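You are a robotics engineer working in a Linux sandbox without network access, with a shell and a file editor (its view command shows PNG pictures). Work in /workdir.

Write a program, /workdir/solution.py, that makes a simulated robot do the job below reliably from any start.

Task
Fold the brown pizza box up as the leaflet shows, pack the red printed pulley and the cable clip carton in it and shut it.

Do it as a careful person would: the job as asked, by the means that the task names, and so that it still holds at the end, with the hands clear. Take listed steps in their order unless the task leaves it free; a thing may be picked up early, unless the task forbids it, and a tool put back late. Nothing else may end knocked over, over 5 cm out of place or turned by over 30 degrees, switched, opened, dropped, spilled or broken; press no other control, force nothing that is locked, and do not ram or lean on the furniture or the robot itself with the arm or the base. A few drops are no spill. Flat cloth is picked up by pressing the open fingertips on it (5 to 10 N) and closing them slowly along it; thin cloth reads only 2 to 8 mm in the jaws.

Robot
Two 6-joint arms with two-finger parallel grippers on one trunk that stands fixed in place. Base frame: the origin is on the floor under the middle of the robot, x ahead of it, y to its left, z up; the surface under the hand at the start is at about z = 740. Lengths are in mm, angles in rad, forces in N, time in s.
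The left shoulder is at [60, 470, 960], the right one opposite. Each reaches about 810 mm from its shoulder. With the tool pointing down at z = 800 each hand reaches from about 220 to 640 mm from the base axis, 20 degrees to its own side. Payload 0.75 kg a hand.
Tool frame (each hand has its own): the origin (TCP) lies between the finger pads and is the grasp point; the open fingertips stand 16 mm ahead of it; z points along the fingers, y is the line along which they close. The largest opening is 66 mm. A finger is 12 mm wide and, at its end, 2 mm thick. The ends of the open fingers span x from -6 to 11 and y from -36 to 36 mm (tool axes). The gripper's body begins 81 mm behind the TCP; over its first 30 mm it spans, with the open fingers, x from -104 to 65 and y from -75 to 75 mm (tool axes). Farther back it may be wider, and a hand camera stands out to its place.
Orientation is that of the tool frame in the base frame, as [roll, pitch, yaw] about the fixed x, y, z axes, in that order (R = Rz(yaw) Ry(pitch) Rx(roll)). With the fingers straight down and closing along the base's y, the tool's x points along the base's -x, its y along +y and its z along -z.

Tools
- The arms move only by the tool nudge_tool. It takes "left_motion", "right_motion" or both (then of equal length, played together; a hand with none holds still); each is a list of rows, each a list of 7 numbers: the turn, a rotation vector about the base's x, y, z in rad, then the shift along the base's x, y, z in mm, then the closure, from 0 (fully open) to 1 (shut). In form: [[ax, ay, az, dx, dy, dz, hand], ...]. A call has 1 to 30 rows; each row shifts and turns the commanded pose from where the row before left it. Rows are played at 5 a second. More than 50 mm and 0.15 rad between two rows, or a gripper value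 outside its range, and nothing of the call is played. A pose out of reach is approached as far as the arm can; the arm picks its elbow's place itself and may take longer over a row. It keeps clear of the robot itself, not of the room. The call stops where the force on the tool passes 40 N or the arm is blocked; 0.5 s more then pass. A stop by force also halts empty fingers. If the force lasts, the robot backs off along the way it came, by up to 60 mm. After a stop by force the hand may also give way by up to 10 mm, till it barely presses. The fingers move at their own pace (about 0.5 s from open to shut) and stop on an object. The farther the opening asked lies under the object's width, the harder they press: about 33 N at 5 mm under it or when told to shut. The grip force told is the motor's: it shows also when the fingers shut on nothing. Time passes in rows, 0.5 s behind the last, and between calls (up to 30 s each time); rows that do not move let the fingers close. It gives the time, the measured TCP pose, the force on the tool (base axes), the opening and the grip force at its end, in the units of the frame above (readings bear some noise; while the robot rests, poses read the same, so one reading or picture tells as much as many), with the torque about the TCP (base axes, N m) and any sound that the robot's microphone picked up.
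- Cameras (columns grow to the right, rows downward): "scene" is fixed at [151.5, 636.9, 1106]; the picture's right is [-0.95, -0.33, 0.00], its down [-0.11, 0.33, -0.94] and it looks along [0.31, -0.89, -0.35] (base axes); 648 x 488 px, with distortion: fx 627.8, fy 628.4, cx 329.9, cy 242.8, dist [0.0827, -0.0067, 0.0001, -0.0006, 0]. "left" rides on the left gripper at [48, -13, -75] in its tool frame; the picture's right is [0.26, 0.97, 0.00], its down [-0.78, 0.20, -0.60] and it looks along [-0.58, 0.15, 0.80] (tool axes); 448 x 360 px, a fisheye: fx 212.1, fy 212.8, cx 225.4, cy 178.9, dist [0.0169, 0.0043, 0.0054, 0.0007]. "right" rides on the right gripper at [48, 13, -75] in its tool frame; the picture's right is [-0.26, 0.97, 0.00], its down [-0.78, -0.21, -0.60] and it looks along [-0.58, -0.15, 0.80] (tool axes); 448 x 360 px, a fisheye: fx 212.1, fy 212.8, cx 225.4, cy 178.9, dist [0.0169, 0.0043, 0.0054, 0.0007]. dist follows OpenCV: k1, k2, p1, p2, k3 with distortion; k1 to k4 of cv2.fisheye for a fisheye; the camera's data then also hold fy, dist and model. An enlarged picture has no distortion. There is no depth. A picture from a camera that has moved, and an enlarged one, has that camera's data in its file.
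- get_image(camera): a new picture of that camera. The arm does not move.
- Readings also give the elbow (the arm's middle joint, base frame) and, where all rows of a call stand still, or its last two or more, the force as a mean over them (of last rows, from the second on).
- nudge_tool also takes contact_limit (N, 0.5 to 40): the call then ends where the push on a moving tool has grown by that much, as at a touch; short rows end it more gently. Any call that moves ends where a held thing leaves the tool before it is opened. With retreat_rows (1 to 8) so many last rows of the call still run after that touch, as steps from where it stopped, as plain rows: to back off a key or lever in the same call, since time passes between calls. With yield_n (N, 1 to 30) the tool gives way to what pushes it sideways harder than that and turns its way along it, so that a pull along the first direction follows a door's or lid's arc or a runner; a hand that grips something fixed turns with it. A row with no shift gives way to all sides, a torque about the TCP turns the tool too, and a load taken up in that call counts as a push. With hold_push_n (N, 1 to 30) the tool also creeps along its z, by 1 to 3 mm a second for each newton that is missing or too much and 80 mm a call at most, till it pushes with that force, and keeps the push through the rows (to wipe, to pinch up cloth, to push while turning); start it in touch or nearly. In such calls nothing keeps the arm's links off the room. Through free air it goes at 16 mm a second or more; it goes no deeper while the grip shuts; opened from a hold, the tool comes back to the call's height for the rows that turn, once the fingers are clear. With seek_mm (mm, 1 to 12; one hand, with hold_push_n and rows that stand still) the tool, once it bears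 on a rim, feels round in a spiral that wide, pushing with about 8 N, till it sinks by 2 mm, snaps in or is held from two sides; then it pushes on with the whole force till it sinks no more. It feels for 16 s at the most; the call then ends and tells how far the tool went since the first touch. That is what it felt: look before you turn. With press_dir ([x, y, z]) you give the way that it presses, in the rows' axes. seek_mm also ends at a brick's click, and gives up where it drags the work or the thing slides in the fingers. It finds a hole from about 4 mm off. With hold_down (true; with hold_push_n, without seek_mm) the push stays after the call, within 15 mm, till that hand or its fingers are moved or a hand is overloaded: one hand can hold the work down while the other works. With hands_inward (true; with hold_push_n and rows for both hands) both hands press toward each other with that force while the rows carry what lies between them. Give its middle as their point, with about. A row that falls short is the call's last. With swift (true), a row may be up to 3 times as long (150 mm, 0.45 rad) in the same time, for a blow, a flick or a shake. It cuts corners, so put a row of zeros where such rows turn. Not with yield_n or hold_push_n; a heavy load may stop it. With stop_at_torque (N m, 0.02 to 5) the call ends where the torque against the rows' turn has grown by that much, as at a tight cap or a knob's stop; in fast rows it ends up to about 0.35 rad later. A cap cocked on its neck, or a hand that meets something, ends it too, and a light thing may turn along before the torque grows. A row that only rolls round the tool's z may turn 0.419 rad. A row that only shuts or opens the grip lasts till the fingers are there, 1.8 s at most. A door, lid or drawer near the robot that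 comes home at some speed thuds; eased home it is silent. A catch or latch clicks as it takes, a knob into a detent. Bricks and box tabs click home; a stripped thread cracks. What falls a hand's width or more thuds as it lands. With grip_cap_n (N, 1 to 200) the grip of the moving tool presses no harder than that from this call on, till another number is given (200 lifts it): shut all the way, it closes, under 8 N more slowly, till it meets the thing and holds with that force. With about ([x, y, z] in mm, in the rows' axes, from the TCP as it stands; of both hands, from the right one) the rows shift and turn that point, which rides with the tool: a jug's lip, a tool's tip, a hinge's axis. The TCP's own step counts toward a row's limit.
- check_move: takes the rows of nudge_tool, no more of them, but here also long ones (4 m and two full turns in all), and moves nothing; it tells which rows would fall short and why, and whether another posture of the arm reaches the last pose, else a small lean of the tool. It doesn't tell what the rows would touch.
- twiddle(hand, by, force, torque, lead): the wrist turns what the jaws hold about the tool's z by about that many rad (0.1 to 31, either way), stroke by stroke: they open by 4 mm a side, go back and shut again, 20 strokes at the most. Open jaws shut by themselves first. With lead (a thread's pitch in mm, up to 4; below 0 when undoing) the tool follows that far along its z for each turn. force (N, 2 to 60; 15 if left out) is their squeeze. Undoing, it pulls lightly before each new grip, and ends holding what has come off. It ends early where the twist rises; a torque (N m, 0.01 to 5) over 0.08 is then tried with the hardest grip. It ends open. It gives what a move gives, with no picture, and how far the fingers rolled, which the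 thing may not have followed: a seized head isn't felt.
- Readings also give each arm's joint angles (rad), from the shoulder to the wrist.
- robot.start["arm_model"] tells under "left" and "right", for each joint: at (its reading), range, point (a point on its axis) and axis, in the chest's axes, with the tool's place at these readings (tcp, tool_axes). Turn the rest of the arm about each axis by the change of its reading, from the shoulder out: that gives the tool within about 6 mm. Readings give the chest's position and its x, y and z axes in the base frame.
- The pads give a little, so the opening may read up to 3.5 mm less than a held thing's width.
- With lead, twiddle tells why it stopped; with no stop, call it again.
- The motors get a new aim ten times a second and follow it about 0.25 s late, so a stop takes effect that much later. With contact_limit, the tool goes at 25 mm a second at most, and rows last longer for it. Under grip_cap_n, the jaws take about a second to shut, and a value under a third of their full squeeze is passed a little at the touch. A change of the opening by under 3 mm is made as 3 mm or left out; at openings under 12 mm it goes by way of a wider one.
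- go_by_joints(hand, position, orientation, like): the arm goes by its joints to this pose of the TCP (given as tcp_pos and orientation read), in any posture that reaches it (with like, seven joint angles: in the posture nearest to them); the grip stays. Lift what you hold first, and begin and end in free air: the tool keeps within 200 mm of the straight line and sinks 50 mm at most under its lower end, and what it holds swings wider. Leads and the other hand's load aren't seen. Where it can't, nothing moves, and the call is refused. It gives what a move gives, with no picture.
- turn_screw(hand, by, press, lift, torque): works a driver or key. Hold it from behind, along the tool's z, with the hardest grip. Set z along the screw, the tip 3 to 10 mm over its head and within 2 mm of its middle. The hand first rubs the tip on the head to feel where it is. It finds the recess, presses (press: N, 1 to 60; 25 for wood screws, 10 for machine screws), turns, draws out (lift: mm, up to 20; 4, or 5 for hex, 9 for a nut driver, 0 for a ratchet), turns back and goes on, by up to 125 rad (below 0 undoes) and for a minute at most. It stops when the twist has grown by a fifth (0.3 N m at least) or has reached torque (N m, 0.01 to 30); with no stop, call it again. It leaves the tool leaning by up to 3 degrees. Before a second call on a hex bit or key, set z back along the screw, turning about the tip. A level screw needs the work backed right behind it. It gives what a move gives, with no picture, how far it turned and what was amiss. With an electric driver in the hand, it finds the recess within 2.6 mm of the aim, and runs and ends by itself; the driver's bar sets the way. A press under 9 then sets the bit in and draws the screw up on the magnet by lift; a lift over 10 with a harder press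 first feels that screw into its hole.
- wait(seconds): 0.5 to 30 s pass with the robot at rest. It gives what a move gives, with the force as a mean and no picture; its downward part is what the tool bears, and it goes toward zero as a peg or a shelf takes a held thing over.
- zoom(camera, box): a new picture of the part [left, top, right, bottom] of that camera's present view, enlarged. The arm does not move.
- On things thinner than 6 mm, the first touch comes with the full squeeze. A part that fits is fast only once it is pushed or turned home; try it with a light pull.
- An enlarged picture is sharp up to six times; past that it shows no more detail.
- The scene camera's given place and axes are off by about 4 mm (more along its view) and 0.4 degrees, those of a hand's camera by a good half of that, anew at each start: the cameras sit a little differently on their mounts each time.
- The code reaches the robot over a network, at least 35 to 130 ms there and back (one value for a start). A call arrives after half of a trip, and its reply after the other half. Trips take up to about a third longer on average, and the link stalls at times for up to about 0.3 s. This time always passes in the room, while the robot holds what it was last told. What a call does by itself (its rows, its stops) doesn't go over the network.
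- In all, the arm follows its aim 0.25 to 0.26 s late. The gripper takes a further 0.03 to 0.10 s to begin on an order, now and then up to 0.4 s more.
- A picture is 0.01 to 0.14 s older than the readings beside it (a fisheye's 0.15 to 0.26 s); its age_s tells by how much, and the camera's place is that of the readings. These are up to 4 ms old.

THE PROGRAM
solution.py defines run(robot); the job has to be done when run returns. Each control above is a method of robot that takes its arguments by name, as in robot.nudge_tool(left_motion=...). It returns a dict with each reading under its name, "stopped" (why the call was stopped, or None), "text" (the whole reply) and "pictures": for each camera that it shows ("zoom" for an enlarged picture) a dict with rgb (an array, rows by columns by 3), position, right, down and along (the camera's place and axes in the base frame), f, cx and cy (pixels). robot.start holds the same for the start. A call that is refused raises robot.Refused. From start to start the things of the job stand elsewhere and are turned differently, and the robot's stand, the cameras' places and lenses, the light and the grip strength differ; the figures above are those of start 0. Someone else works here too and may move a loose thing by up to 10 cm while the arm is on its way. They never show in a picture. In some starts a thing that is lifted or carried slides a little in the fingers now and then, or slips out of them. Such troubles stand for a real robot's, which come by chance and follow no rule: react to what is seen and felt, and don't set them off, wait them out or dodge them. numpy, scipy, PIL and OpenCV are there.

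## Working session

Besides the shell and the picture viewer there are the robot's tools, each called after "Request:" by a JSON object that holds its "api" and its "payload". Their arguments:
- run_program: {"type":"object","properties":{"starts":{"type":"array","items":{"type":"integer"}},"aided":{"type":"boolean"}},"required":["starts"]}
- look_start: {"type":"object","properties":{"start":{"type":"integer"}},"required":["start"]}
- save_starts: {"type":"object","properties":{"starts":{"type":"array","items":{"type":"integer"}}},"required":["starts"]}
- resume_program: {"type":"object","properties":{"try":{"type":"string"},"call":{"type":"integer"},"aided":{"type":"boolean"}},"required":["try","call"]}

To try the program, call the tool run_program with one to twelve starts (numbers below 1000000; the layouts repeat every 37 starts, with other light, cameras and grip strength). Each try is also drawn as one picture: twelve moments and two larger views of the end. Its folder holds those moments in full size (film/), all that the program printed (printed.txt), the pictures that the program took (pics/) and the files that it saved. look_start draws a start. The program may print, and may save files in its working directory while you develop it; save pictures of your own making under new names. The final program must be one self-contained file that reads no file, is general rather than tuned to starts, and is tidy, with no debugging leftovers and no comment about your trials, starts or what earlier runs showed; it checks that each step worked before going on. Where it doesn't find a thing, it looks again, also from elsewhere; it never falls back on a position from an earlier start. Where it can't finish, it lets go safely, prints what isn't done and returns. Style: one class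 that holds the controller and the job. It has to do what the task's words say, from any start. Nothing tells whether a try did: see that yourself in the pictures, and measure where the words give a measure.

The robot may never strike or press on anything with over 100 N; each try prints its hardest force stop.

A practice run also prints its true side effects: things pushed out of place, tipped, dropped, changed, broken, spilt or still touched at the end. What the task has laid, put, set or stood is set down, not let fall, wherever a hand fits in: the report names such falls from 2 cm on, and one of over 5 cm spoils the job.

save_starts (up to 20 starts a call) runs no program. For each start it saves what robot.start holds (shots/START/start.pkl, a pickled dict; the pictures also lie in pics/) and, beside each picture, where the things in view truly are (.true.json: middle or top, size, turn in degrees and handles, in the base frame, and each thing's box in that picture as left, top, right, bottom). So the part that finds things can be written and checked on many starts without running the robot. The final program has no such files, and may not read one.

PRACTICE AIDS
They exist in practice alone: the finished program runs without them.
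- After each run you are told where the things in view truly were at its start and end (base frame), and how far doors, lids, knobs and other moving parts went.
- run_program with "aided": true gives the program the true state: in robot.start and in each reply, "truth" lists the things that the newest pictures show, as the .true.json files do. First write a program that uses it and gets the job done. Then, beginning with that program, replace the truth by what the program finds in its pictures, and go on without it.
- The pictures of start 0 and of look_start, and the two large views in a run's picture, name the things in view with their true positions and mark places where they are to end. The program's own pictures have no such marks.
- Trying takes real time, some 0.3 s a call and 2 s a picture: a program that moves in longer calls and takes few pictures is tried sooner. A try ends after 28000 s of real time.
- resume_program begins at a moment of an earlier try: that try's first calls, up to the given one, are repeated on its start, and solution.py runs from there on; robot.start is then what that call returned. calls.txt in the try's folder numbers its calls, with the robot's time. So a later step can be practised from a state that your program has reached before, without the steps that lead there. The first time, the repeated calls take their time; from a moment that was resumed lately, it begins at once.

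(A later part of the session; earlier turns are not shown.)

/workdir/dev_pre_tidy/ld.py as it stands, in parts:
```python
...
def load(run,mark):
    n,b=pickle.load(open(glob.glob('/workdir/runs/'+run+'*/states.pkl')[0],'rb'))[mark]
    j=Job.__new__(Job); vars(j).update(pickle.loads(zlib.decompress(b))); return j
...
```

View /workdir/runs/077_start29/film.png

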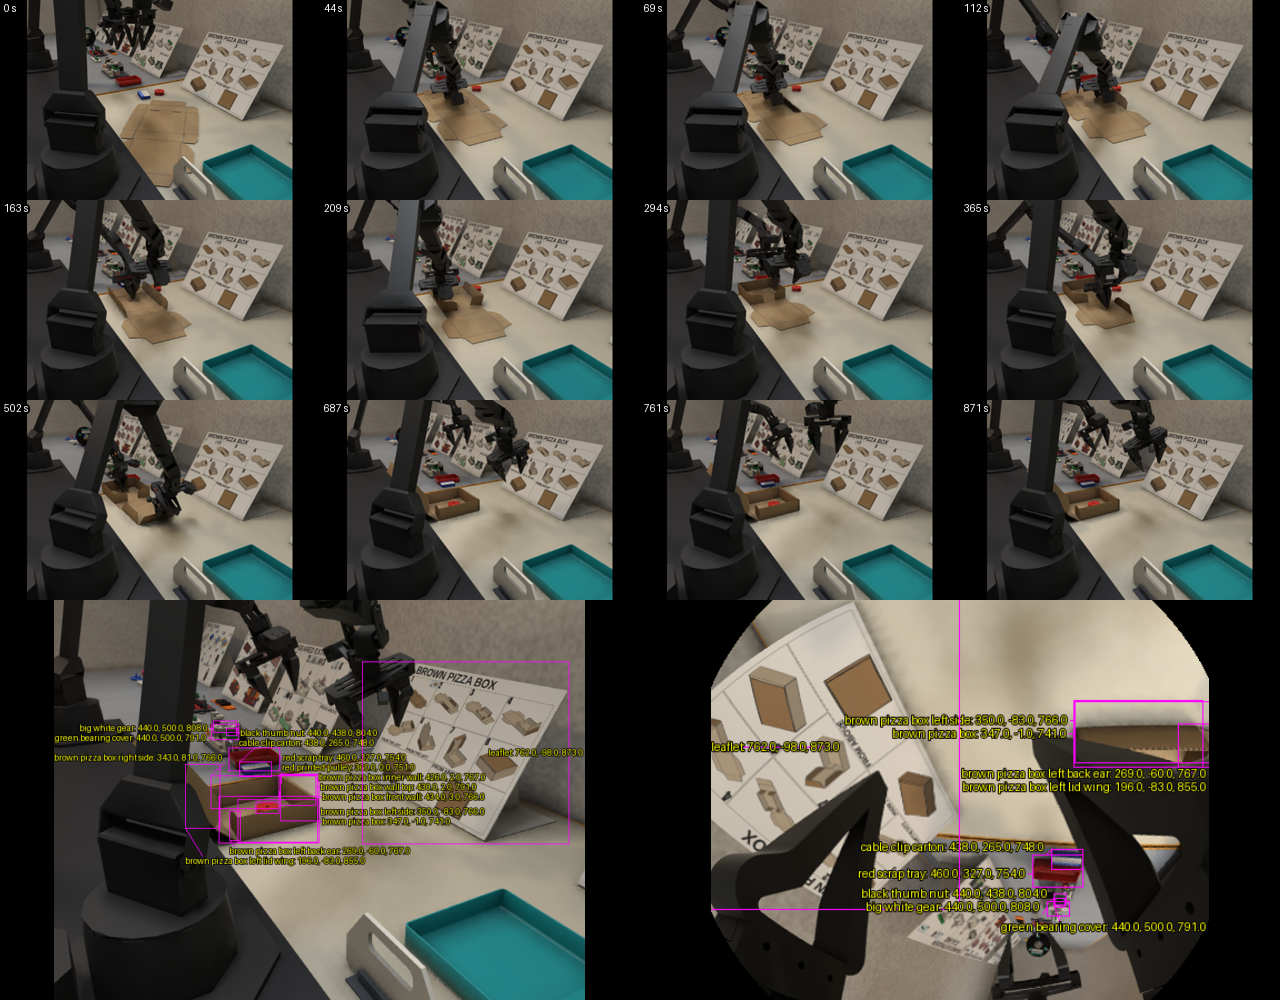

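```bash
cd /workdir/runs/077_start29; ls; ls pics | wc -l; ls pics | head -40; head -40 calls.txt | cut -c1-200
```

```text
calls.txt
film
film.png
pics
printed.txt
solution.py
226
000_left.json
000_left.png
000_right.json
000_right.png
000_scene.json
000_scene.png
003_left.json
003_left.png
004_right.json
004_right.png
015_left.json
015_left.png
016_right.json
016_right.png
028_left.json
028_left.png
029_right.json
029_right.png
040_left.json
040_left.png
064_left.json
064_left.png
078_left.json
078_left.png
079_right.json
079_right.png
089_left.json
089_left.png
112_left.json
112_left.png
125_right.json
125_right.png
138_right.json
138_right.png
142_right.json
142_right.png
150_left.json
150_left.png
163_left.json
163_left.png
1 3.3 s nudge_tool
2 4.5 s wait
3 4.6 s get_image
4 4.8 s get_image
5 9.2 s nudge_tool
6 10.3 s nudge_tool
7 11.7 s nudge_tool
8 12.8 s nudge_tool
9 14.2 s nudge_tool
10 20.1 s nudge_tool
11 21.4 s nudge_tool
12 22.5 s wait
13 22.6 s get_image
14 22.9 s get_image
15 24.4 s nudge_tool
16 25.5 s nudge_tool
17 26.3 s nudge_tool
18 27.8 s nudge_tool
19 28.8 s nudge_tool
20 30.2 s nudge_tool
21 32.5 s nudge_tool
22 33.9 s nudge_tool
23 35.0 s wait
24 35.1 s get_image
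25 35.4 s get_image
26 37.5 s nudge_tool
27 38.6 s nudge_tool
28 39.5 s nudge_tool
29 40.9 s nudge_tool
30 42.5 s nudge_tool
31 43.9 s nudge_tool
32 45.5 s nudge_tool
33 46.7 s wait
34 46.8 s get_image
35 48.7 s nudge_tool
36 49.8 s nudge_tool
37 51.2 s nudge_tool
38 52.4 s nudge_tool
39 54.1 s nudge_tool
40 56.3 s nudge_tool
```

```bash
cd /workdir; ls shots | tr '\n' ' '; python3 - <<'E'
import json,glob,os
for d in sorted(glob.glob('/workdir/shots/*'),key=lambda s:int(os.path.basename(s))):
    th={}
    for f in glob.glob(d+'/pics/*.true.json'):
        j=json.load(open(f))
        for t in (j if isinstance(j,list) else j.get('things',j)):
            if isinstance(t,dict): th[t.get('name')]=t
    out=[]
    for n in ('brown pizza box','red printed pulley','cable clip carton','leaflet','red scrap tray'):
        t=th.get(n)
        if t: out.append('%s %s %s'%(n.split()[-1],[round(v) for v in t.get('middle',t.get('top'))[:2]],round(t.get('turn',t.get('turn_deg',0)) or 0)))
    print(os.path.basename(d),' | '.join(out))
E
cd dev; python3 mont.py "077_start29 3 4 15 16 28 29"; cat mont.py | head -30
```

```text
0 1 10 11 12 13 14 15 16 17 18 19 2 3 4 5 6 7 8 9 #!/usr/bin/env python3
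# mont.py run n n n [run: ...] -> /tmp/m.png ; D=1 draws the estimate
import sys,os
from ld import *
ims=[]
for spec in ' '.join(sys.argv[1:]).split(','):
    a=spec.split(); ps=pics(a[0]); sel=[int(x) for x in a[1:]]
    for k,p in enumerate(ps):
        if sel and p['n'] not in sel: continue
        im=np.ascontiguousarray(p['pic']['rgb'][...,::-1]); j=p['job']
        if os.environ.get('D'):
            v=j.prepared(p['cam'],p['pic'])
            if os.environ['D']=='2' and k+1<len(ps): j.state=ps[k+1]['job'].state
            for name,pose in j.folded().items():
                c=np.array(PANELS[name][3],float); ring=np.concatenate([np.linspace(a_,b_,8,endpoint=False) for a_,b_ in zip(c,np.roll(c,-1,0))])
                cv2.polylines(im,[np.round(project(v.lens,carry(j.box_to_camera(v)@pose,np.c_[ring,np.full(len(ring),1.3)]))).astype(np.int32)],True,(0,255,0),1)
        cv2.putText(im,'%s %d %s'%(a[0][:3]+a[0][9:],p['n'],p['cam'][0]),(5,18),0,0.6,(0,255,255),2); ims.append(im)
ims=ims[:12]
while len(ims)%3: ims.append(ims[0]*0)
cv2.imwrite('/tmp/m.png',np.vstack([np.hstack(ims[i:i+3]) for i in range(0,len(ims),3)]))Traceback (most recent call last):
  File "<stdin>", line 11, in <module>
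TypeError: 'NoneType' object is not subscriptable
Traceback (most recent call last):
  File "/workdir/dev/mont.py", line 7, in <module>
    a=spec.split(); ps=pics(a[0]); sel=[int(x) for x in a[1:]]
                       ~~~~^^^^^^
  File "/workdir/dev/ld.py", line 10, in pics
    for p in pickle.load(open(glob.glob('/workdir/runs/'+run+'*/pics.pkl')[0],'rb')):
                              ~~~~~~~~~~~~~~~~~~~~~~~~~~~~~~~~~~~~~~~~~~~~^^^
IndexError: list index out of range
```

View /tmp/m.png

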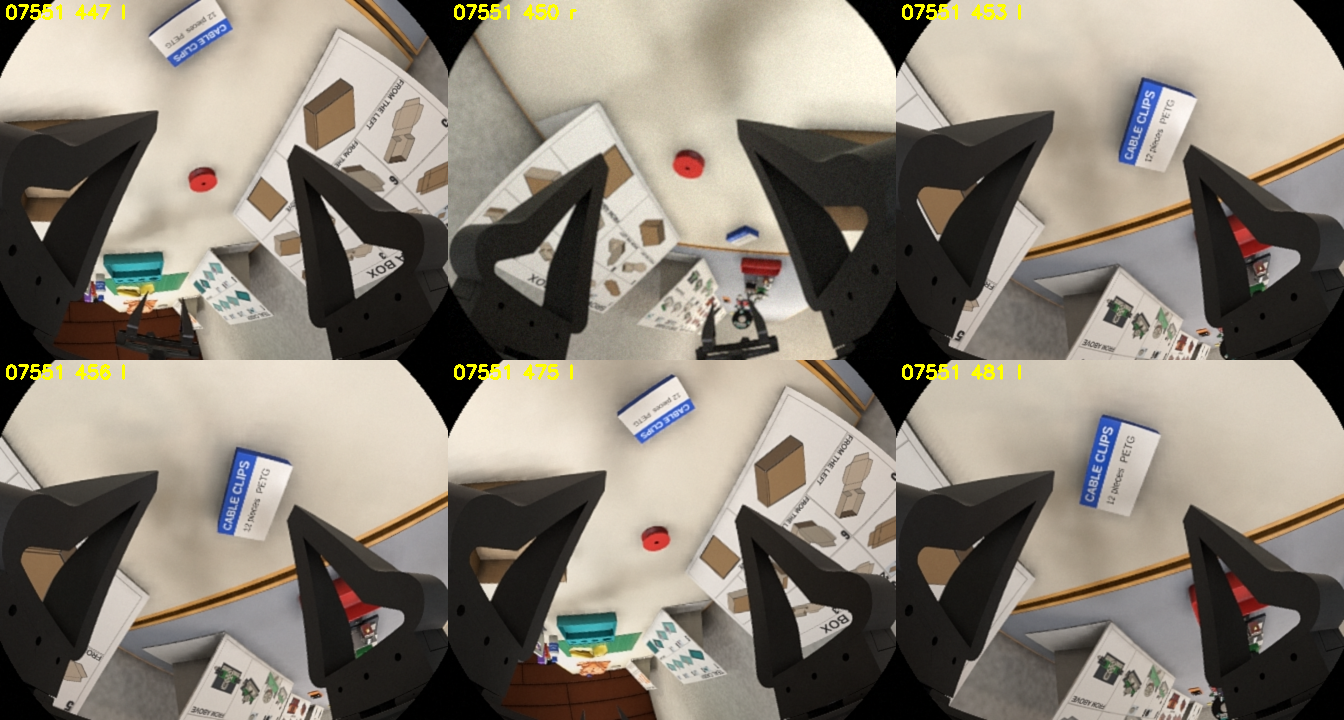

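```bash
cd /workdir; ls shots/3 shots/3/pics; head -c 900 shots/3/pics/*scene.true.json; echo; cat > dev/pm.py <<'E'
#!/usr/bin/env python3
# pm.py RUN_startN n n ... -> /tmp/m.png from the run's pics folder
import sys,glob,cv2,numpy as np
ims=[]
for spec in ' '.join(sys.argv[1:]).split(','):
    a=spec.split()
    for n in a[1:]:
        for f in sorted(glob.glob('/workdir/runs/%s/pics/%03d_*.png'%(a[0],int(n)))):
            im=cv2.resize(cv2.imread(f),(448,360)); cv2.putText(im,a[0][-2:]+' '+f.split('/')[-1][:-4],(5,18),0,0.6,(0,255,255),2); ims.append(im)
while len(ims)%3: ims.append(ims[0]*0)
cv2.imwrite('/tmp/m.png',np.vstack([np.hstack(ims[i:i+3]) for i in range(0,len(ims),3)]))
E
python3 dev/pm.py 077_start29 3 4 15 16 28 29
```

```text
shots/3:
pics
start.pkl

shots/3/pics:
000_left.json
000_left.png
000_left.true.json
000_right.json
000_right.png
000_right.true.json
000_scene.json
000_scene.png
000_scene.true.json
{"time_s": 0.0, "things": [{"name": "brown pizza box", "centre": [376.0, -2.0, 741.0], "size": [163.0, 173.0, 3.0], "yaw": 168.0, "tilt": 0, "foot_top_z": [740.0, 743.0], "box": [223, 263, 342, 313]}, {"name": "red printed pulley", "centre": [544.0, -101.0, 748.0], "size": [48.0, 48.0, 17.0], "yaw": 149.0, "tilt": 0, "foot_top_z": [740.0, 757.0], "box": [392, 278, 425, 302]}, {"name": "brown pizza box inside", "top": [375.0, -4.0, 743.0], "size": [136.0, 136.0], "yaw": 168.0}, {"name": "cable clip carton", "centre": [568.0, 125.0, 748.0], "size": [70.0, 42.0, 17.0], "yaw": -11.0, "tilt": 0, "foot_top_z": [740.0, 757.0], "box": [343, 235, 385, 252]}, {"name": "brown pizza box back wall", "centre": [352.0, -111.0, 741.0], "moves": "turns", "axis": [-0.98, 0.21, 0.0], "pivot": [357.0, -87.0, 741.0], "now": -0.0, "shut_open": [90.0, 0.0], "box": [223, 305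, 347, 329]}, {"name": "brown pizza b
```

View /tmp/m.png

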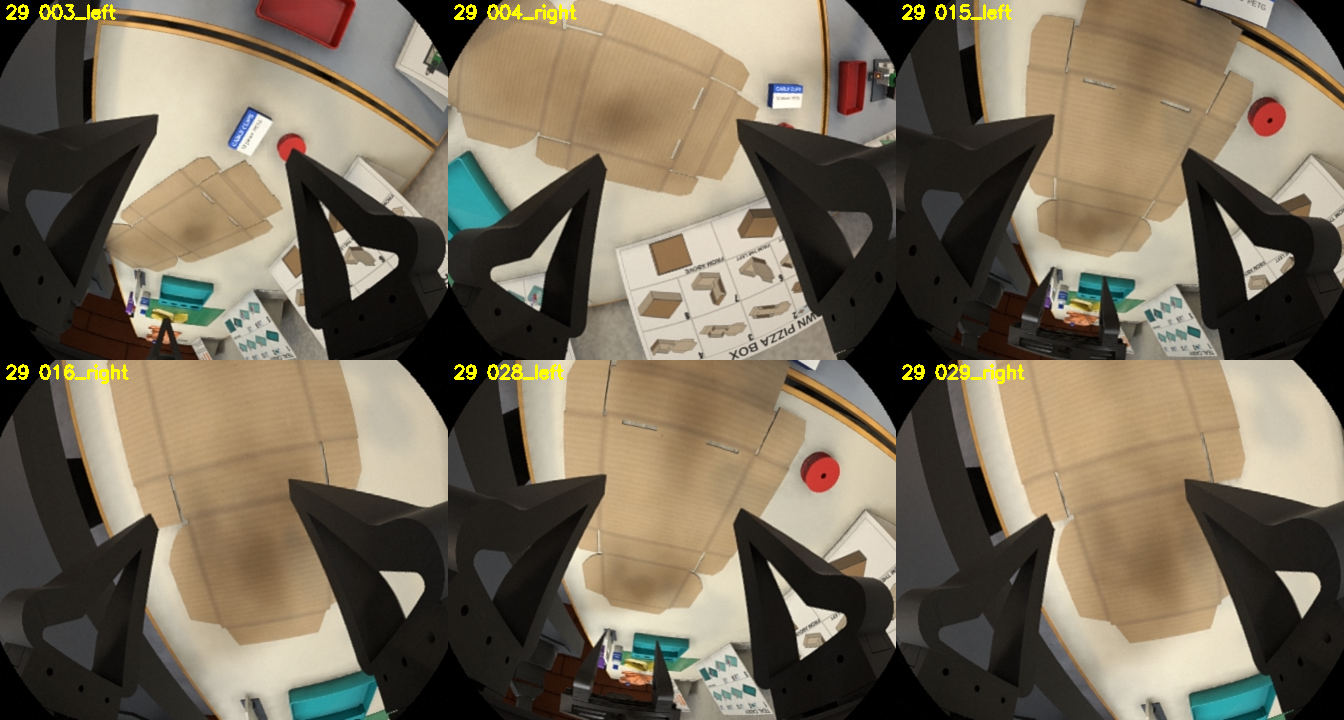

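```bash
cd /workdir; python3 - <<'E'
import json,glob,os
for d in sorted(glob.glob('/workdir/shots/*'),key=lambda s:int(os.path.basename(s))):
    th={}
    for f in glob.glob(d+'/pics/*.true.json'):
        for t in json.load(open(f))['things']: th[t['name']]=t
    out=[]
    for n in ('brown pizza box','red printed pulley','cable clip carton','leaflet','red scrap tray','teal caddy'):
        t=th.get(n)
        if t: out.append('%s %4d %4d %4d'%(n.split()[-1],*t['centre'][:2],t.get('yaw',0)))
    print('%2s'%os.path.basename(d),' | '.join(out))
print(th.get('leaflet'))
E
cat dev/full.py; cat dev/dry.py
```

```text
 0 box  380  -54 -156 | pulley  580   16   78 | carton  602  -98   87 | tray  455  345  -90
 1 box  387   10 -167 | pulley  596  -76 -171 | carton  587   59 -170 | tray  455  295  -90
 2 box  416   74 -180 | pulley  619  -61  167 | carton  584  223  111 | tray  505  395  -90 | caddy  495 -491  -90
 3 box  376   -2  168 | pulley  544 -101  149 | carton  568  125  -11
 4 box  362   58 -150 | pulley  605  107  -29 | carton  595  -26   -9
 5 box  385   95  174 | pulley  557  130  -78 | carton  542 -112   17
 6 box  424  -28 -159 | pulley  646   85   87 | carton  628 -110  156
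 7 box  439  204  173 | pulley  644  136 -147 | carton  635  -68   69 | tray  505  495  -90 | caddy  495 -391  -90
 8 box  337  -21  173 | pulley  575  106  -80 | carton  531 -121  119
 9 box  393   12  178 | pulley  570   -9   13 | carton  612 -105   76 | tray  455  295  -90
10 box  323 -103  148 | pulley  548   37  163 | carton  538 -215  -80 | tray  455  295  -90
11 box  378  -65 -152 | pulley  586   10  -51 | carton  575  118 -126
12 box  372   20 -175 | pulley  637   84  101 | carton  573 -159   92
13 box  344  -58  155 | pulley  570   86 -120 | carton  559 -170   -4
14 box  377   -5 -169 | pulley  580  -26 -105 | carton  594  150 -119
15 box  356   87 -175 | pulley  573  210    4 | carton  570 -207   -5
16 box  378   -6  173 | pulley  574  167   20 | carton  568 -115  158
17 box  317  -13 -157 | pulley  581   -8   87 | carton  585   87  -57
18 box  454 -110  142 | pulley  565  172 -165 | carton  669 -176  124 | caddy  495 -541  -90
19 box  386   16 -165 | pulley  573  145 -168 | carton  609  235 -105 | tray  455  395  -90
None
CALL_LIMIT=220 if RESUME else 750; SIM_LIMIT=1100
FIRST=globals().get('FIRST',0); LAST=globals().get('LAST',99)
def instrument(j,P):
    import builtins
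    AB=lambda n:{v:k for k,v in NAMES.items()}[n]
    fit0=Job.fit_box
    def fit_box(self,view,reach=12):
        P.flush()
        sh=fit0(self,view,reach); P.log('  fit',view.hand[0],round(sh,2),self.state[:3],' '.join('%s=%.0f'%(AB(k),self.angle(k)) for k in CREASE if abs(self.angle(k))>1.5)); return sh
    Job.fit_box=fit_box
    g0=Job.gauge
    def gauge(self,view,panel,angles):
        r=g0(self,view,panel,angles); P.log('  gauge',AB(panel),round(r[0]),round(r[1],2)); return r
    Job.gauge=gauge
    f0=Job.find_item
    def find_item(self,view,name,floor=0.,**k):
        r=f0(self,view,name,floor,**k); t=[t for k,t in P.truth.items() if k in('cable clip carton','red printed pulley') and name in k]
        P.log('  item',name,round(r[0],2),r[1],t and (t[0]['centre'],t[0]['yaw'],t[0]['tilt'])); return r
    Job.find_item=find_item
    t0=Job.touch_down
    def touch_down(self,hand,height,push,finger=0):
        z=t0(self,hand,height,push,finger); P.log('  touch',hand[0],'err %.1f'%(z-height-abs(self.arms[hand].goal[2,0])*8.5)); return z
    Job.touch_down=touch_down
    c0=Job.judge
    def judge(self,views,guesses,yaws=()):
        P.flush()
        r=c0(self,views,guesses,yaws); P.log('  judged',r,'cover %.2f'%self.coverage(views)(self.state[:3])); return r
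    Job.judge=judge
    m0=Job.move
    def move(self,*a,**k):
        try: return m0(self,*a,**k)
        finally: P.flush()
    Job.move=move
    if globals().get('DBG'):
        p0=Job.press_on
        def press_on(self,tracks):
            p0(self,tracks); self.picture('left')
        Job.press_on=press_on
    if globals().get('DROP'):
        cg0=Job.check_grip; todo={'the carton':(45,-45,20),'the pulley':(-50,50,0)}
        def check_grip(self,hand,width,thing):
            cg0(self,hand,width,thing)
            if thing in todo:
                x,y,yaw=todo.pop(thing)
                self.move({hand:[self.shifted(hand,(0,0,70),stride=15),self.aim((x,y,75),attitude(90+yaw),stride=25)]})
                self.move({hand:[self.shifted(hand,width=66)]*3})
                raise Slip('dropped on purpose')
        Job.check_grip=check_grip
    if globals().get('HALF'):
        b0=Job.bend; seen=set()
        def bend(self,panel,hand,level,rotation,peak,dwell=0):
            if panel not in seen and panel!='flap': seen.add(panel); peak,dwell=(78 if START==75 else 98),0
            b0(self,panel,hand,level,rotation,peak,dwell)
        Job.bend=bend
    globals()['print']=lambda *a,**k: builtins.print(*a,**k) if k else (P.log('!! TROUBLE',*a),builtins.print(*a))
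def experiment(j,P):
    instrument(j,P)
    if not RESUME:
        for h in HANDS: j.fit_fingers(j.prepared(h,j.reading['pictures'][h]))
    for k,(what,*step) in enumerate(j.steps()):
        if k<(RESUME[2] if RESUME else 0) or k>LAST: continue
        P.mark('s%d'%k); P.log('== step',k,what)
        if not j.attempt(what,*step): P.log('!! GAVE UP',what); break
        if k==0: P.log('== room',j.room)
    P.mark('end')
#!/usr/bin/env python3
# dry run with ideal arms and stubbed senses: exceptions, reach, joint limits, hand-to-hand gaps
import sys
from col import *
GAP='g' in sys.argv[1:]
import hashlib
H=hashlib.md5()
class Mock:
    class Refused(Exception): pass
    def __init__(s): s.start=pickle.load(open('/workdir/shots/2/start.pkl','rb')); s.n=0; s.t=0; s.notes={}
    def reply(s):
        r=dict(s.j.reading); r.update(stopped=None,text='click' if s.cap==8 else ''); return r
    def wait(s,seconds): assert .5<=seconds<=30; H.update(str(float(seconds)).encode()); s.n+=1; s.t+=seconds; return s.reply()
    cap=200
    def nudge_tool(s,left_motion=None,right_motion=None,grip_cap_n=None):
        s.n+=1; s.cap=grip_cap_n or s.cap; r=s.reply(); rows={'left':left_motion,'right':right_motion}; N=len(left_motion or right_motion); s.t+=.2*N+.6
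        assert 1<=N<=30
        H.update(repr([None if v is None else (np.round(v,4)+0.).tolist() for v in rows.values()]+[grip_cap_n]).encode())
        for i in range(N):
            for h in HANDS:
                if not rows[h]: continue
                row=np.array(rows[h][i]); assert np.linalg.norm(row[:3])<=.15 and np.linalg.norm(row[3:6])<=50 and 0<=row[6]<=1,row
                s.cmd[h]=nudged(s.cmd[h],np.r_[row[3:6],row[:3]]); s.w[h]=66*(1-row[6])
                s.q[h],_,miss=s.j.inverse(h,s.cmd[h],s.q[h]); lim=s.j.arms[h].limits
                m=min((s.q[h]-lim[:,0]).min(),(lim[:,1]-s.q[h]).min())
                if miss>1 or m<.04: s.note(h+' limit',m if miss<1 else -miss,s.q[h].round(2))
                reach=np.linalg.norm(carry(s.cmd[h],(0,0,-200))-(60,470*OUTWARD[h],960))
                if reach>592: s.note(h+' reach',-round(reach),'')
            if GAP and (i%2 or i==N-1):
                P={h:{k:carry(s.cmd[h],v[::3]) for k,v in hand_parts(h,s.w[h]).items()} for h in HANDS}
                if np.linalg.norm(s.cmd['left'][:3,3]-s.cmd['right'][:3,3])<330:
                    g=gap(P['left'],P['right'])
                    if g[0]<22: s.note('gap',g[0],g[1:])
        for h in HANDS:
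            r[h+'_tcp_pos']=s.cmd[h][:3,3].copy(); r[h+'_orientation']=Rotation.from_matrix(s.cmd[h][:3,:3]).as_euler('xyz')
            q=np.zeros(7); q[JOINTS]=s.q[h]; r[h+'_joint angles']=q; r[h+'_gripper_width']=max(s.w[h],s.held[h]); r[h+'_force']=np.array([0,0,s.fz[h]])
        return r
    def note(s,k,v,x):
        import traceback
        where='/'.join(f.name for f in traceback.extract_stack() if f.filename=='<string>' and f.name not in('move','attempt'))
        k=(where,k)
        if k not in s.notes or v<s.notes[k][0]: s.notes[k]=(v,x)
class Dry(Job):
    def learn_sag(j,h): pass
    def picture(j,h): j.robot.n+=1; return SimpleNamespace(hand=h)
    def look(j,h,reach=12): return j.picture(h)
    def judge(j,views,guesses,yaws=()): j.expect(guesses[0],1); return 0
    def read_crease(j,v,p,lo,hi): return j.angle(p)
    def measure_room(j,v): return j.given
    def check_grip(j,h,w,t): j.robot.held[h]=w if 'wall' in t and h=='right' else 0; j.reading[h+'_gripper_width']=w
    def lag(j,h): return np.zeros(3)
    def touch_down(j,h,height,push,finger=0):
        j.move({h:[j.shifted(h,(0,0,height+3-j.tip(h,finger)[2]))]}); j.move({h:[j.shifted(h,push=-push*EZ)]}); return height+3
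    def hold(j,h,point,rot):
        j.move({h:[j.aim((*point,z),rot) for z in(75,6)]}); j.bearing=-24*EZ; j.move({h:[j.shifted(h,push=j.bearing)]}); j.robot.held[h]=0
    def find_item(j,v,name,floor=0.,yaws=()):
        if floor: return 1,np.r_[j.state[:2],0]
        j.k=getattr(j,'k',0)+1
        return (0.1 if 'S' in sys.argv and j.k<11 else 1),j.items[name].copy()
    def draw(j,name,h,place,target):
        j.items[name]=Job.draw(j,name,h,place,target); return j.items[name]
    def bend(j,panel,*a): Job.bend(j,panel,*a)
CASES=[((387,10,13),(200,206,-472),((587,59,10),(596,-76,0))),((439,204,-7),(230,406,-272),((635,-68,69),(644,136,0))),((337,-21,-7),(200,256,-422),((531,-121,119),(610,10,0))),((424,-28,40),(230,206,-472),((660,-200,156),(646,230,0))),((387,10,13),(200,206,-472),((640,10,10),(632,-2,0))),((387,10,13),(200,206,-472),((300,40,50),(395,-50,0)))]
for box,room,items in CASES[-1:] if "S" in sys.argv else CASES[:2] if GAP else CASES:
    R=Mock(); j=Dry(R); R.j=j; R.cmd={h:j.read_pose(h) for h in HANDS}; R.q={h:j.read_joints(h) for h in HANDS}; R.w={h:66 for h in HANDS}; R.held={h:0 for h in HANDS}; R.fz={h:9 for h in HANDS}
    j.state[:3]=box; j.given=SimpleNamespace(near=room[0],left=room[1],right=room[2]); j.items=dict(carton=np.array(items[0],float),pulley=np.array(items[1],float))
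    for what,*step in j.steps():
        if not j.attempt(what,*step): print('FAILED',what); break
        if 'lock' in what: R.held['right']=0; j.reading['right_gripper_width']=30
    print(box,'calls',R.n,'time %.0f'%R.t,H.hexdigest()[:8])
    for k,v in R.notes.items(): print('   ',*k,np.round(v[0],2),v[1])
```

```bash
cd /workdir; cat cl; grep -n "TROUBLE" runs/076_start46/printed.txt | head; ls runs/076_start46; for s in 22 24 26 31; do echo == $s; grep -v "nudge_tool$\|wait$\|get_image$" runs/077_start$s/calls.txt | head; done
```

```text
#!/usr/bin/env python3
# compact log: cl.py RUN from_call to_call  (shows only truth angles that changed)
import sys,glob,re
f=glob.glob('/workdir/runs/'+sys.argv[1]+'*/log.txt')[0]; a,b=int(sys.argv[2]),int(sys.argv[3])
old={}; n=0; obox=None; fit={}
for l in open(f):
    l=l.rstrip(); m=re.match(r'#(\d+)',l)
    if m: n=int(m.group(1))
    l=re.sub(r'\[ +','[',l); l=re.sub(r' +\]',']',l); l=re.sub(r' +',' ',l)
    l=re.sub(r'\[([^\]]*)\]',lambda m:'['+' '.join(('%.0f'%float(x) if re.match(r'-?[\d.]+$',x) else x) for x in m.group(1).split()).replace('-0 ','0 ')+']',l)
    if l.startswith('#'):
        def ch(m):
            k,v=m.group(1),float(m.group(2))
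            if abs(old.get(k,-999)-v)<1.5: return ''
            old[k]=v; return ' %s=%.0f'%(k,v)
        l=re.sub(r' ([a-zA-Z]+)=(-?[\d.]+)',ch,l)
        m=re.search(r' box\[[^\]]*\] -?\d+',l)
        if m:
            if m.group(0)==obox: l=l.replace(m.group(0),'')
            obox=m.group(0)
        l=l.replace(' tip[','[').replace('the force on the tool passed its limit at ','')
        l=re.sub(r'\(the readings.*','',l)
    elif l.startswith(' fit'):
        def ch(m):
            k,v=m.group(1),float(m.group(2))
            if abs(fit.get(k,-999)-v)<3: return ''
            fit[k]=v; return ' %s=%.0f'%(k,v)
        l=re.sub(r' ([a-zA-Z]+)=(-?[\d.]+)',ch,l)
    if a<=n<=b: print(l[:int(sys.argv[4]) if len(sys.argv)>4 else 200])
calls.txt
film
film.png
log.txt
pics
pics.pkl
printed.txt
raw.pkl
solution.py
states.pkl
== 22
== 24
== 26
== 31
```

```bash
cd /workdir; grep -n "TROUBLE\|== step" runs/076_start46/log.txt | cut -c1-120 | head -8; n=$(grep -B3 "TROUBLE" runs/076_start46/log.txt | grep -o "^#[0-9]*" | head -3 | tail -1 | tr -d '#'); echo $n; ./cl 076_start46 $((n-14)) $((n+2)) 220
python3 - <<'E'
import re
for s in (20,22,24,26,31):
    L=[l.split() for l in open(f'/workdir/runs/077_start{s}/calls.txt')]
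    out=[];t0=0
    for l in L[:135]:
        t=float(l[1]); k=l[3][0]
        out.append(('%s:'%l[0] if k!='n' else '')+('%.1f'%(t-t0) if k=='n' else k+('%.0f'%(t-t0) if k=='w' else ''))); t0=t
    print(s,' '.join(out))
E
```

```text
2:== step 0 find the blank
12:== step 1 fold the far wall up
64:== step 2 fold the near wall up
104:!! TROUBLE fold_wall near: stopped in row 2 (right hand): the force on the tool passed its limit at 40 N (the readin
166:== step 3 fold the back ears in
196:== step 4 fold the front ears in
226:== step 5 fold the front wall up
247:== step 6 lock the inner wall's tabs
73
#59 91s L[-90 50 29] lag[0 0 6] F[1 0 2] w66
#60 92s
#61 pic left
 fit l 0.98 [385 54 -4]
#62 93s L[-103 49 15] lag[0 -1 2] F[0 0 2] w66
#63 94s L[-104 51 8] lag[-1 1 1] F[-2 2 16] w66
#64 96s L[-104 50 8] lag[0 0 0] F[-3 3 11] w66
 touch l err 2.0
#65 96s L[-103 50 7] lag[-5 0 -0] F[-14 6 13] w66
#66 98s L[-98 52 8] lag[0 2 -0] F[-18 3 3] w66 R[14 48 8] lag[2 0 -0] F[11 0 22] w0
#67 100s L[-96 52 22] lag[0 2 -4] F[-14 0 -6] w66 nS=17
#68 101s L[-95 52 25] lag[-1 2 -3] F[-15 -1 -5] w66 nS=21
#69 103s L[-104 52 11] lag[1 2 -0] F[2 -4 -2] w66 R[14 48 8] lag[2 0 -0] F[-2 -2 22] w0 nS=4
#70 104s L[-104 51 13] lag[1 1 -0] F[3 -3 -3] w66
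#71 105s L[-105 51 8] lag[0 1 1] F[-1 2 9] w66
#72 106s L[-105 50 8] lag[0 0 -0] F[-3 5 11] w66
 touch l err 2.2
#73 108s L[-97 52 8] lag[0 0 0] F[0 0 3] w66 box[377 52 741] -5 !! stopped in row 2 (right hand): 40 N 
!! TROUBLE fold_wall near: stopped in row 2 (right hand): the force on the tool passed its limit at 40 N (the readings are from after the stop); the commanded pose is now the measured one
#74 109s L[-98 51 8] lag[0 -1 0] F[-7 11 17] w66 R[20 53 12] lag[6 4 4] F[-1 0 -0] w0
#75 110s R[20 53 13] lag[6 5 4] F[3 4 -1] w14
20 3.3 2:w1 3:g 4:g 4.5 1.0 1.4 1.0 1.5 3.2 1.2 12:w1 13:g 14:g 1.5 1.0 1.4 1.0 0.8 1.4 2.0 1.3 23:w1 24:g 25:g 2.3 1.0 0.9 1.4 1.4 1.4 1.7 33:w1 34:g 1.9 1.0 1.4 1.0 1.6 2.2 2.1 0.8 1.1 1.4 1.0 3.4 2.2 48:w13 1.3 1.2 51:w1 52:g 1.7 1.8 1.0 0.8 1.5 1.0 1.4 2.3 1.2 62:w1 63:g 64:g 2.1 1.1 0.8 1.4 1.4 1.4 1.6 72:w1 73:g 1.0 1.0 1.4 1.1 1.6 2.2 1.0 2.1 0.8 1.0 1.4 1.0 3.5 2.2 88:w13 1.2 1.0 91:w1 92:g 1.8 1.4 1.6 1.0 1.4 1.5 1.4 0.8 101:w1 102:g 1.7 3.5 105:w4 1.4 1.7 3.4 109:w5 1.4 1.0 112:w1 113:g 1.4 1.3 116:w1 117:g 1.4 0.8 1.9 1.0 0.8 123:w1 124:g 1.8 3.4 127:w5 1.4 1.7 3.4 131:w5 1.5 1.0 134:w1 135:g
22 3.4 2:w1 3:g 4:g 4.6 1.1 1.4 1.0 1.5 3.4 1.4 12:w1 13:g 14:g 1.7 1.1 0.8 1.5 1.0 1.4 2.3 1.2 23:w1 24:g 25:g 2.2 1.0 0.8 1.4 1.5 1.4 1.6 33:w1 34:g 1.9 1.0 1.5 1.0 1.7 1.3 1.0 1.5 1.2 1.3 1.3 1.2 1.2 1.3 1.2 1.2 1.3 3.4 53:w1 54:g 55:g 5.3 1.0 0.9 1.4 1.5 1.4 2.0 63:w1 64:g 1.9 1.2 0.9 1.5 1.0 1.6 2.3 1.1 2.2 0.9 1.1 0.8 1.6 1.0 3.5 2.2 81:w13 1.2 1.2 84:w1 85:g 1.7 1.9 1.0 1.4 1.1 1.4 2.5 1.3 94:w1 95:g 96:g 2.3 1.0 1.5 1.4 1.5 1.6 103:w1 104:g 0.9 1.1 1.4 1.0 1.7 2.2 1.2 1.0 2.0 0.9 1.0 1.5 1.0 3.5 2.2 120:w13 1.3 1.0 123:w1 124:g 1.8 1.8 1.0 1.5 1.0 1.4 1.9 1.2 133:w1 134:g 135:g
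24 3.3 2:w1 3:g 4:g 4.6 1.0 1.3 1.0 1.4 3.0 1.1 12:w1 13:g 14:g 2.1 1.0 0.7 0.8 0.8 1.3 1.4 1.4 1.5 24:w1 25:g 1.9 0.9 1.5 1.0 1.5 2.2 1.0 1.9 0.8 1.0 0.7 1.4 1.0 3.4 2.2 41:w12 1.2 1.1 44:w1 45:g 1.7 1.8 0.9 1.4 1.0 1.3 2.2 1.2 54:w1 55:g 56:g 2.3 0.9 0.8 1.3 1.4 1.4 1.6 64:w1 65:g 0.8 1.0 1.4 0.9 1.3 1.0 1.8 1.1 1.3 1.2 1.1 1.2 1.3 1.1 1.2 1.2 3.4 83:w1 84:g 85:g 5.3 1.0 0.8 0.7 1.4 1.4 1.3 2.0 94:w1 95:g 0.8 1.0 1.4 1.0 1.5 2.2 0.9 2.1 0.8 0.9 1.4 1.0 3.4 2.1 110:w13 1.3 0.9 113:w1 114:g 1.7 1.4 1.5 1.0 0.8 1.4 1.3 1.4 0.8 124:w1 125:g 1.7 3.4 128:w5 1.4 1.5 3.4 132:w4 1.4 1.5 135:w1
26 3.5 2:w1 3:g 4:g 4.5 1.0 1.5 1.0 1.6 4.3 1.3 12:w1 13:g 14:g 1.9 1.0 1.5 1.4 1.5 1.6 21:w1 22:g 1.9 1.1 1.4 1.0 1.7 2.2 1.0 2.1 0.8 1.0 1.5 1.0 3.4 2.3 37:w13 1.2 1.3 40:w1 41:g 1.7 1.9 1.0 1.4 1.1 1.4 2.2 1.3 50:w1 51:g 52:g 2.2 1.0 1.4 1.5 1.4 1.8 59:w1 60:g 0.9 1.0 1.4 1.1 1.2 1.0 1.4 1.3 1.2 1.2 1.3 1.2 1.2 1.3 1.2 1.2 3.3 78:w1 79:g 80:g 5.7 1.0 1.4 1.4 1.5 2.0 87:w1 88:g 1.2 1.0 1.4 1.1 1.6 2.3 2.2 0.8 1.0 1.5 1.0 3.4 1.0 1.1 1.4 1.2 1.3 1.2 1.2 1.5 1.2 1.2 1.3 3.2 113:w1 114:g 115:g 5.2 1.0 1.5 1.2 1.4 1.9 1.2 123:w1 124:g 125:g 2.1 1.1 0.8 1.4 1.4 1.5 1.6 1.0 3.5 2.2
31 3.3 2:w1 3:g 4:g 4.3 1.0 1.4 1.0 1.4 4.4 1.2 12:w1 13:g 14:g 1.5 1.0 1.4 1.0 1.4 2.2 1.2 22:w1 23:g 24:g 2.1 1.0 1.5 1.4 1.4 1.6 31:w1 32:g 2.0 1.0 0.8 1.4 1.0 1.6 2.2 1.0 2.1 0.8 1.0 0.8 1.4 1.0 3.4 2.3 49:w12 1.3 1.2 52:w1 53:g 1.5 1.9 1.0 1.5 1.0 1.4 1.1 1.0 1.4 1.2 1.2 1.2 1.3 1.4 1.2 1.2 1.2 1.2 3.4 73:w1 74:g 75:g 4.3 1.0 1.4 1.0 1.4 2.0 1.3 83:w1 84:g 85:g 2.1 1.0 1.4 1.4 1.4 1.6 92:w1 93:g 0.9 1.0 1.4 1.0 1.7 2.2 1.0 2.0 0.8 1.0 1.4 1.0 3.4 2.3 108:w13 1.2 1.0 111:w1 112:g 1.6 1.6 1.6 1.0 0.8 1.4 1.4 1.5 0.8 122:w1 123:g 1.7 3.4 126:w5 1.4 1.7 3.4 130:w5 1.4 1.0 133:w1 134:g 1.3
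```

```bash
cd /workdir; cp solution.py final_077.py
cat > solution.py <<'E'
def run(robot):
    s = robot.start
    print(s["text"])
    r = robot.get_image(camera="right")
    robot.get_image(camera="left")
    robot.get_image(camera="scene")
    for t in r.get("truth", []):
        if t["name"] in ("brown pizza box",): print(t)
E
```

```text
(no output)
```

Request:
{"api": "resume_program", "payload": {"try": "077_start31", "call": 60, "aided": true}}

```text
start 31: the program ran to its end; ended at 92 s after 3 calls; force stops 1, the hardest at 40 N; side effects: order box is still touched; order box lid is still touched; picture: runs/078_start31/film.png
truly, at the start (base frame, mm): brown pizza box middle [355.0, -114.0, 741.0], turned 162.0 degrees; red printed pulley middle [596.0, -43.0, 748.0], turned 67.0 degrees; brown pizza box inside top [354.0, -116.0, 743.0], turned 162.0 degrees; cable clip carton middle [560.0, -222.0, 748.0], turned 149.0 degrees; clogged drive shaft middle [455.0, 670.0, 779.0], turned -90.0 degrees; big white gear middle [440.0, 500.0, 808.0], turned -90.0 degrees; green bearing cover middle [440.0, 500.0, 791.0], turned -90.0 degrees; orange shaft holder middle [455.0, 670.0, 747.0], turned -90.0 degrees; brown pizza box left lid wing middle [379.0, -353.0, 741.0], turned to 0.0 degrees (shut 90.0, open 0.0); new drive shaft middle [440.0, 500.0, 790.0], turned -90.0 degrees; brown pizza box left back ear middle [422.0, -252.0, 741.0], turned to 0.0 degrees (shut 90.0, open 0.0); black thumb nut middle [440.0, 438.0, 804.0], turned -90.0 degrees; brown pizza box lid middle [288.0, -321.0, 741.0], turned to 0.0 degrees (shut 90.0, open 0.0); brown pizza box back wall middle [321.0, -220.0, 741.0], turned to -0.0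 degrees (shut 90.0, open 0.0); brown pizza box left side middle [456.0, -146.0, 741.0], turned to 0.0 degrees (shut 90.0, open 0.0); brown pizza box lid flap middle [257.0, -418.0, 741.0], turned to 0.0 degrees (shut 90.0, open 0.0)
truly, at the end (base frame, mm): brown pizza box middle [365.0, 51.0, 741.0], turned 177.0 degrees; red printed pulley middle [596.0, -43.0, 748.0], turned 67.0 degrees; cable clip carton middle [560.0, -222.0, 748.0], turned 149.0 degrees; brown pizza box back wall middle [359.0, -61.0, 741.0], turned to -0.0 degrees (shut 90.0, open 0.0); brown pizza box lid middle [353.0, -166.0, 741.0], turned to 0.0 degrees (shut 90.0, open 0.0); brown pizza box left back ear middle [445.0, -65.0, 765.0], turned to -1.3 degrees (shut 90.0, open 0.0); brown pizza box left side middle [451.0, 46.0, 766.0], turned to 80.0 degrees (shut 90.0, open 0.0); brown pizza box front wall middle [371.0, 162.0, 742.0], turned to 0.0 degrees (shut 90.0, open 0.0); brown pizza box right side middle [259.0, 56.0, 742.0], turned to 0.2 degrees (shut 90.0, open 0.0); brown pizza box right back ear middle [253.0, -54.0, 742.0], turned to 0.3 degrees (shut 90.0, open 0.0); brown pizza box left lid wing middle [449.0, -175.0, 742.0], turned to 0.2 degrees (shut 90.0, open 0.0); brown pizza box right lid wing middle [257.0, -164.0, 742.0], turned to 0.4 degrees (shut 90.0, open 0.0); brown pizza box left front ear middle [458.0, 158.0, 766.0], turned to -1.3 degrees (shut 90.0, open 0.0); brown pizza box right front ear middle [265.0, 169.0, 742.0], turned to 0.0 degrees (shut 90.0, open 0.0); brown pizza box inner wall middle [374.0, 217.0, 742.0], turned to 0.1 degrees (shut 90.0, open 0.0); brown pizza box lid flap middle [347.0, -268.0, 742.0], turned to 0.0 degrees (shut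 90.0, open 0.0)
truly, parts that move: brown pizza box left lid wing turns from 90 (shut) to 0 (open) degrees: 0 at the start, 0 to 0.2 on the way, 0.2 at the end; brown pizza box left back ear turns from 90 (shut) to 0 (open) degrees: 0 at the start, -1.6 to 0.1 on the way, -1.3 at the end; brown pizza box lid turns from 90 (shut) to 0 (open) degrees: 0 at the start, 0 to 0.1 on the way, 0 at the end; brown pizza box back wall turns from 90 (shut) to 0 (open) degrees: -0 at the start, -0.1 to -0 on the way, -0 at the end; brown pizza box left side turns from 90 (shut) to 0 (open) degrees: 0 at the start, 0 to 135.1 on the way, 80 at the end; brown pizza box lid flap turns from 90 (shut) to 0 (open) degrees: 0 at the start, 0 to 0 on the way, 0 at the end; brown pizza box inner wall turns from 90 (shut) to 0 (open) degrees: 0 at the start, 0 to 0.2 on the way, 0.1 at the end; brown pizza box front wall turns from 90 (shut) to 0 (open) degrees: -0 at the start, -0 to 0.1 on the way, 0 at the end
t: 91.5
left_tcp_pos: [370.8, 79.1, 764.0]
left_orientation: [-3.051, 0.267, 1.621]
left_force: [6.2, -4.1, 2.5]
left_ft_torque: [0.05, 0.03, -0.05]
left_gripper_width: 0.0
left_grasp_force: 26.0
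left_joint angles: [0.803, 0.707, 0.0, 1.566, 0.358, 0.759, -0.979]
left_elbow: [227.1, 297.1, 1149.0]
right_tcp_pos: [358.8, -87.5, 759.4]
right_orientation: [3.131, -0.246, 1.698]
right_force: [2.7, 2.7, 2.4]
right_ft_torque: [-0.04, 0.02, 0.07]
right_gripper_width: 0.3
right_grasp_force: 0.9
right_joint angles: [0.834, 0.667, 0.0, 1.66, 0.295, 0.665, 2.058]
right_elbow: [216.1, -297.9, 1159.0]
left joints allow a turn about the tool's z of: [2.094, -4.014]
right joints allow a turn about the tool's z of: [0.873, -5.061]
chest position: [0.0, -0.1, 960.1]
chest axes: [[1.0, 0.0, 0.0], [0.0, 1.0, 0.0], [0.0, 0.0, 1.0]]
stops so far: 1, the hardest at 40 N
stopped in row 3 (right hand): the force on the tool passed its limit at 40 N (the readings are from after the stop); the commanded pose is now the measured one
{'name': 'brown pizza box', 'centre': [365.0, 50.0, 741.0], 'size': [163.0, 173.0, 3.0], 'yaw': 177.0, 'tilt': 0, 'foot_top_z': [740.0, 743.0]}
```

```bash
cd /workdir; cp final_077.py solution.py; ls runs/078_start31/pics | tail -12; ls runs/078_start31/film; python3 dev/pm.py 078_start31 $(ls runs/078_start31/pics/*.png | tail -3 | xargs -n1 basename | cut -c1-3)
```

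```text
075_right.json
075_right.png
076_left.json
076_left.png
077_scene.json
077_scene.png
00_0s.png
01_9s.png
02_23s.png
03_29s.png
04_35s.png
05_47s.png
06_53s.png
07_66s.png
08_79s.png
09_84s.png
10_92s.png
11_92s.png
```

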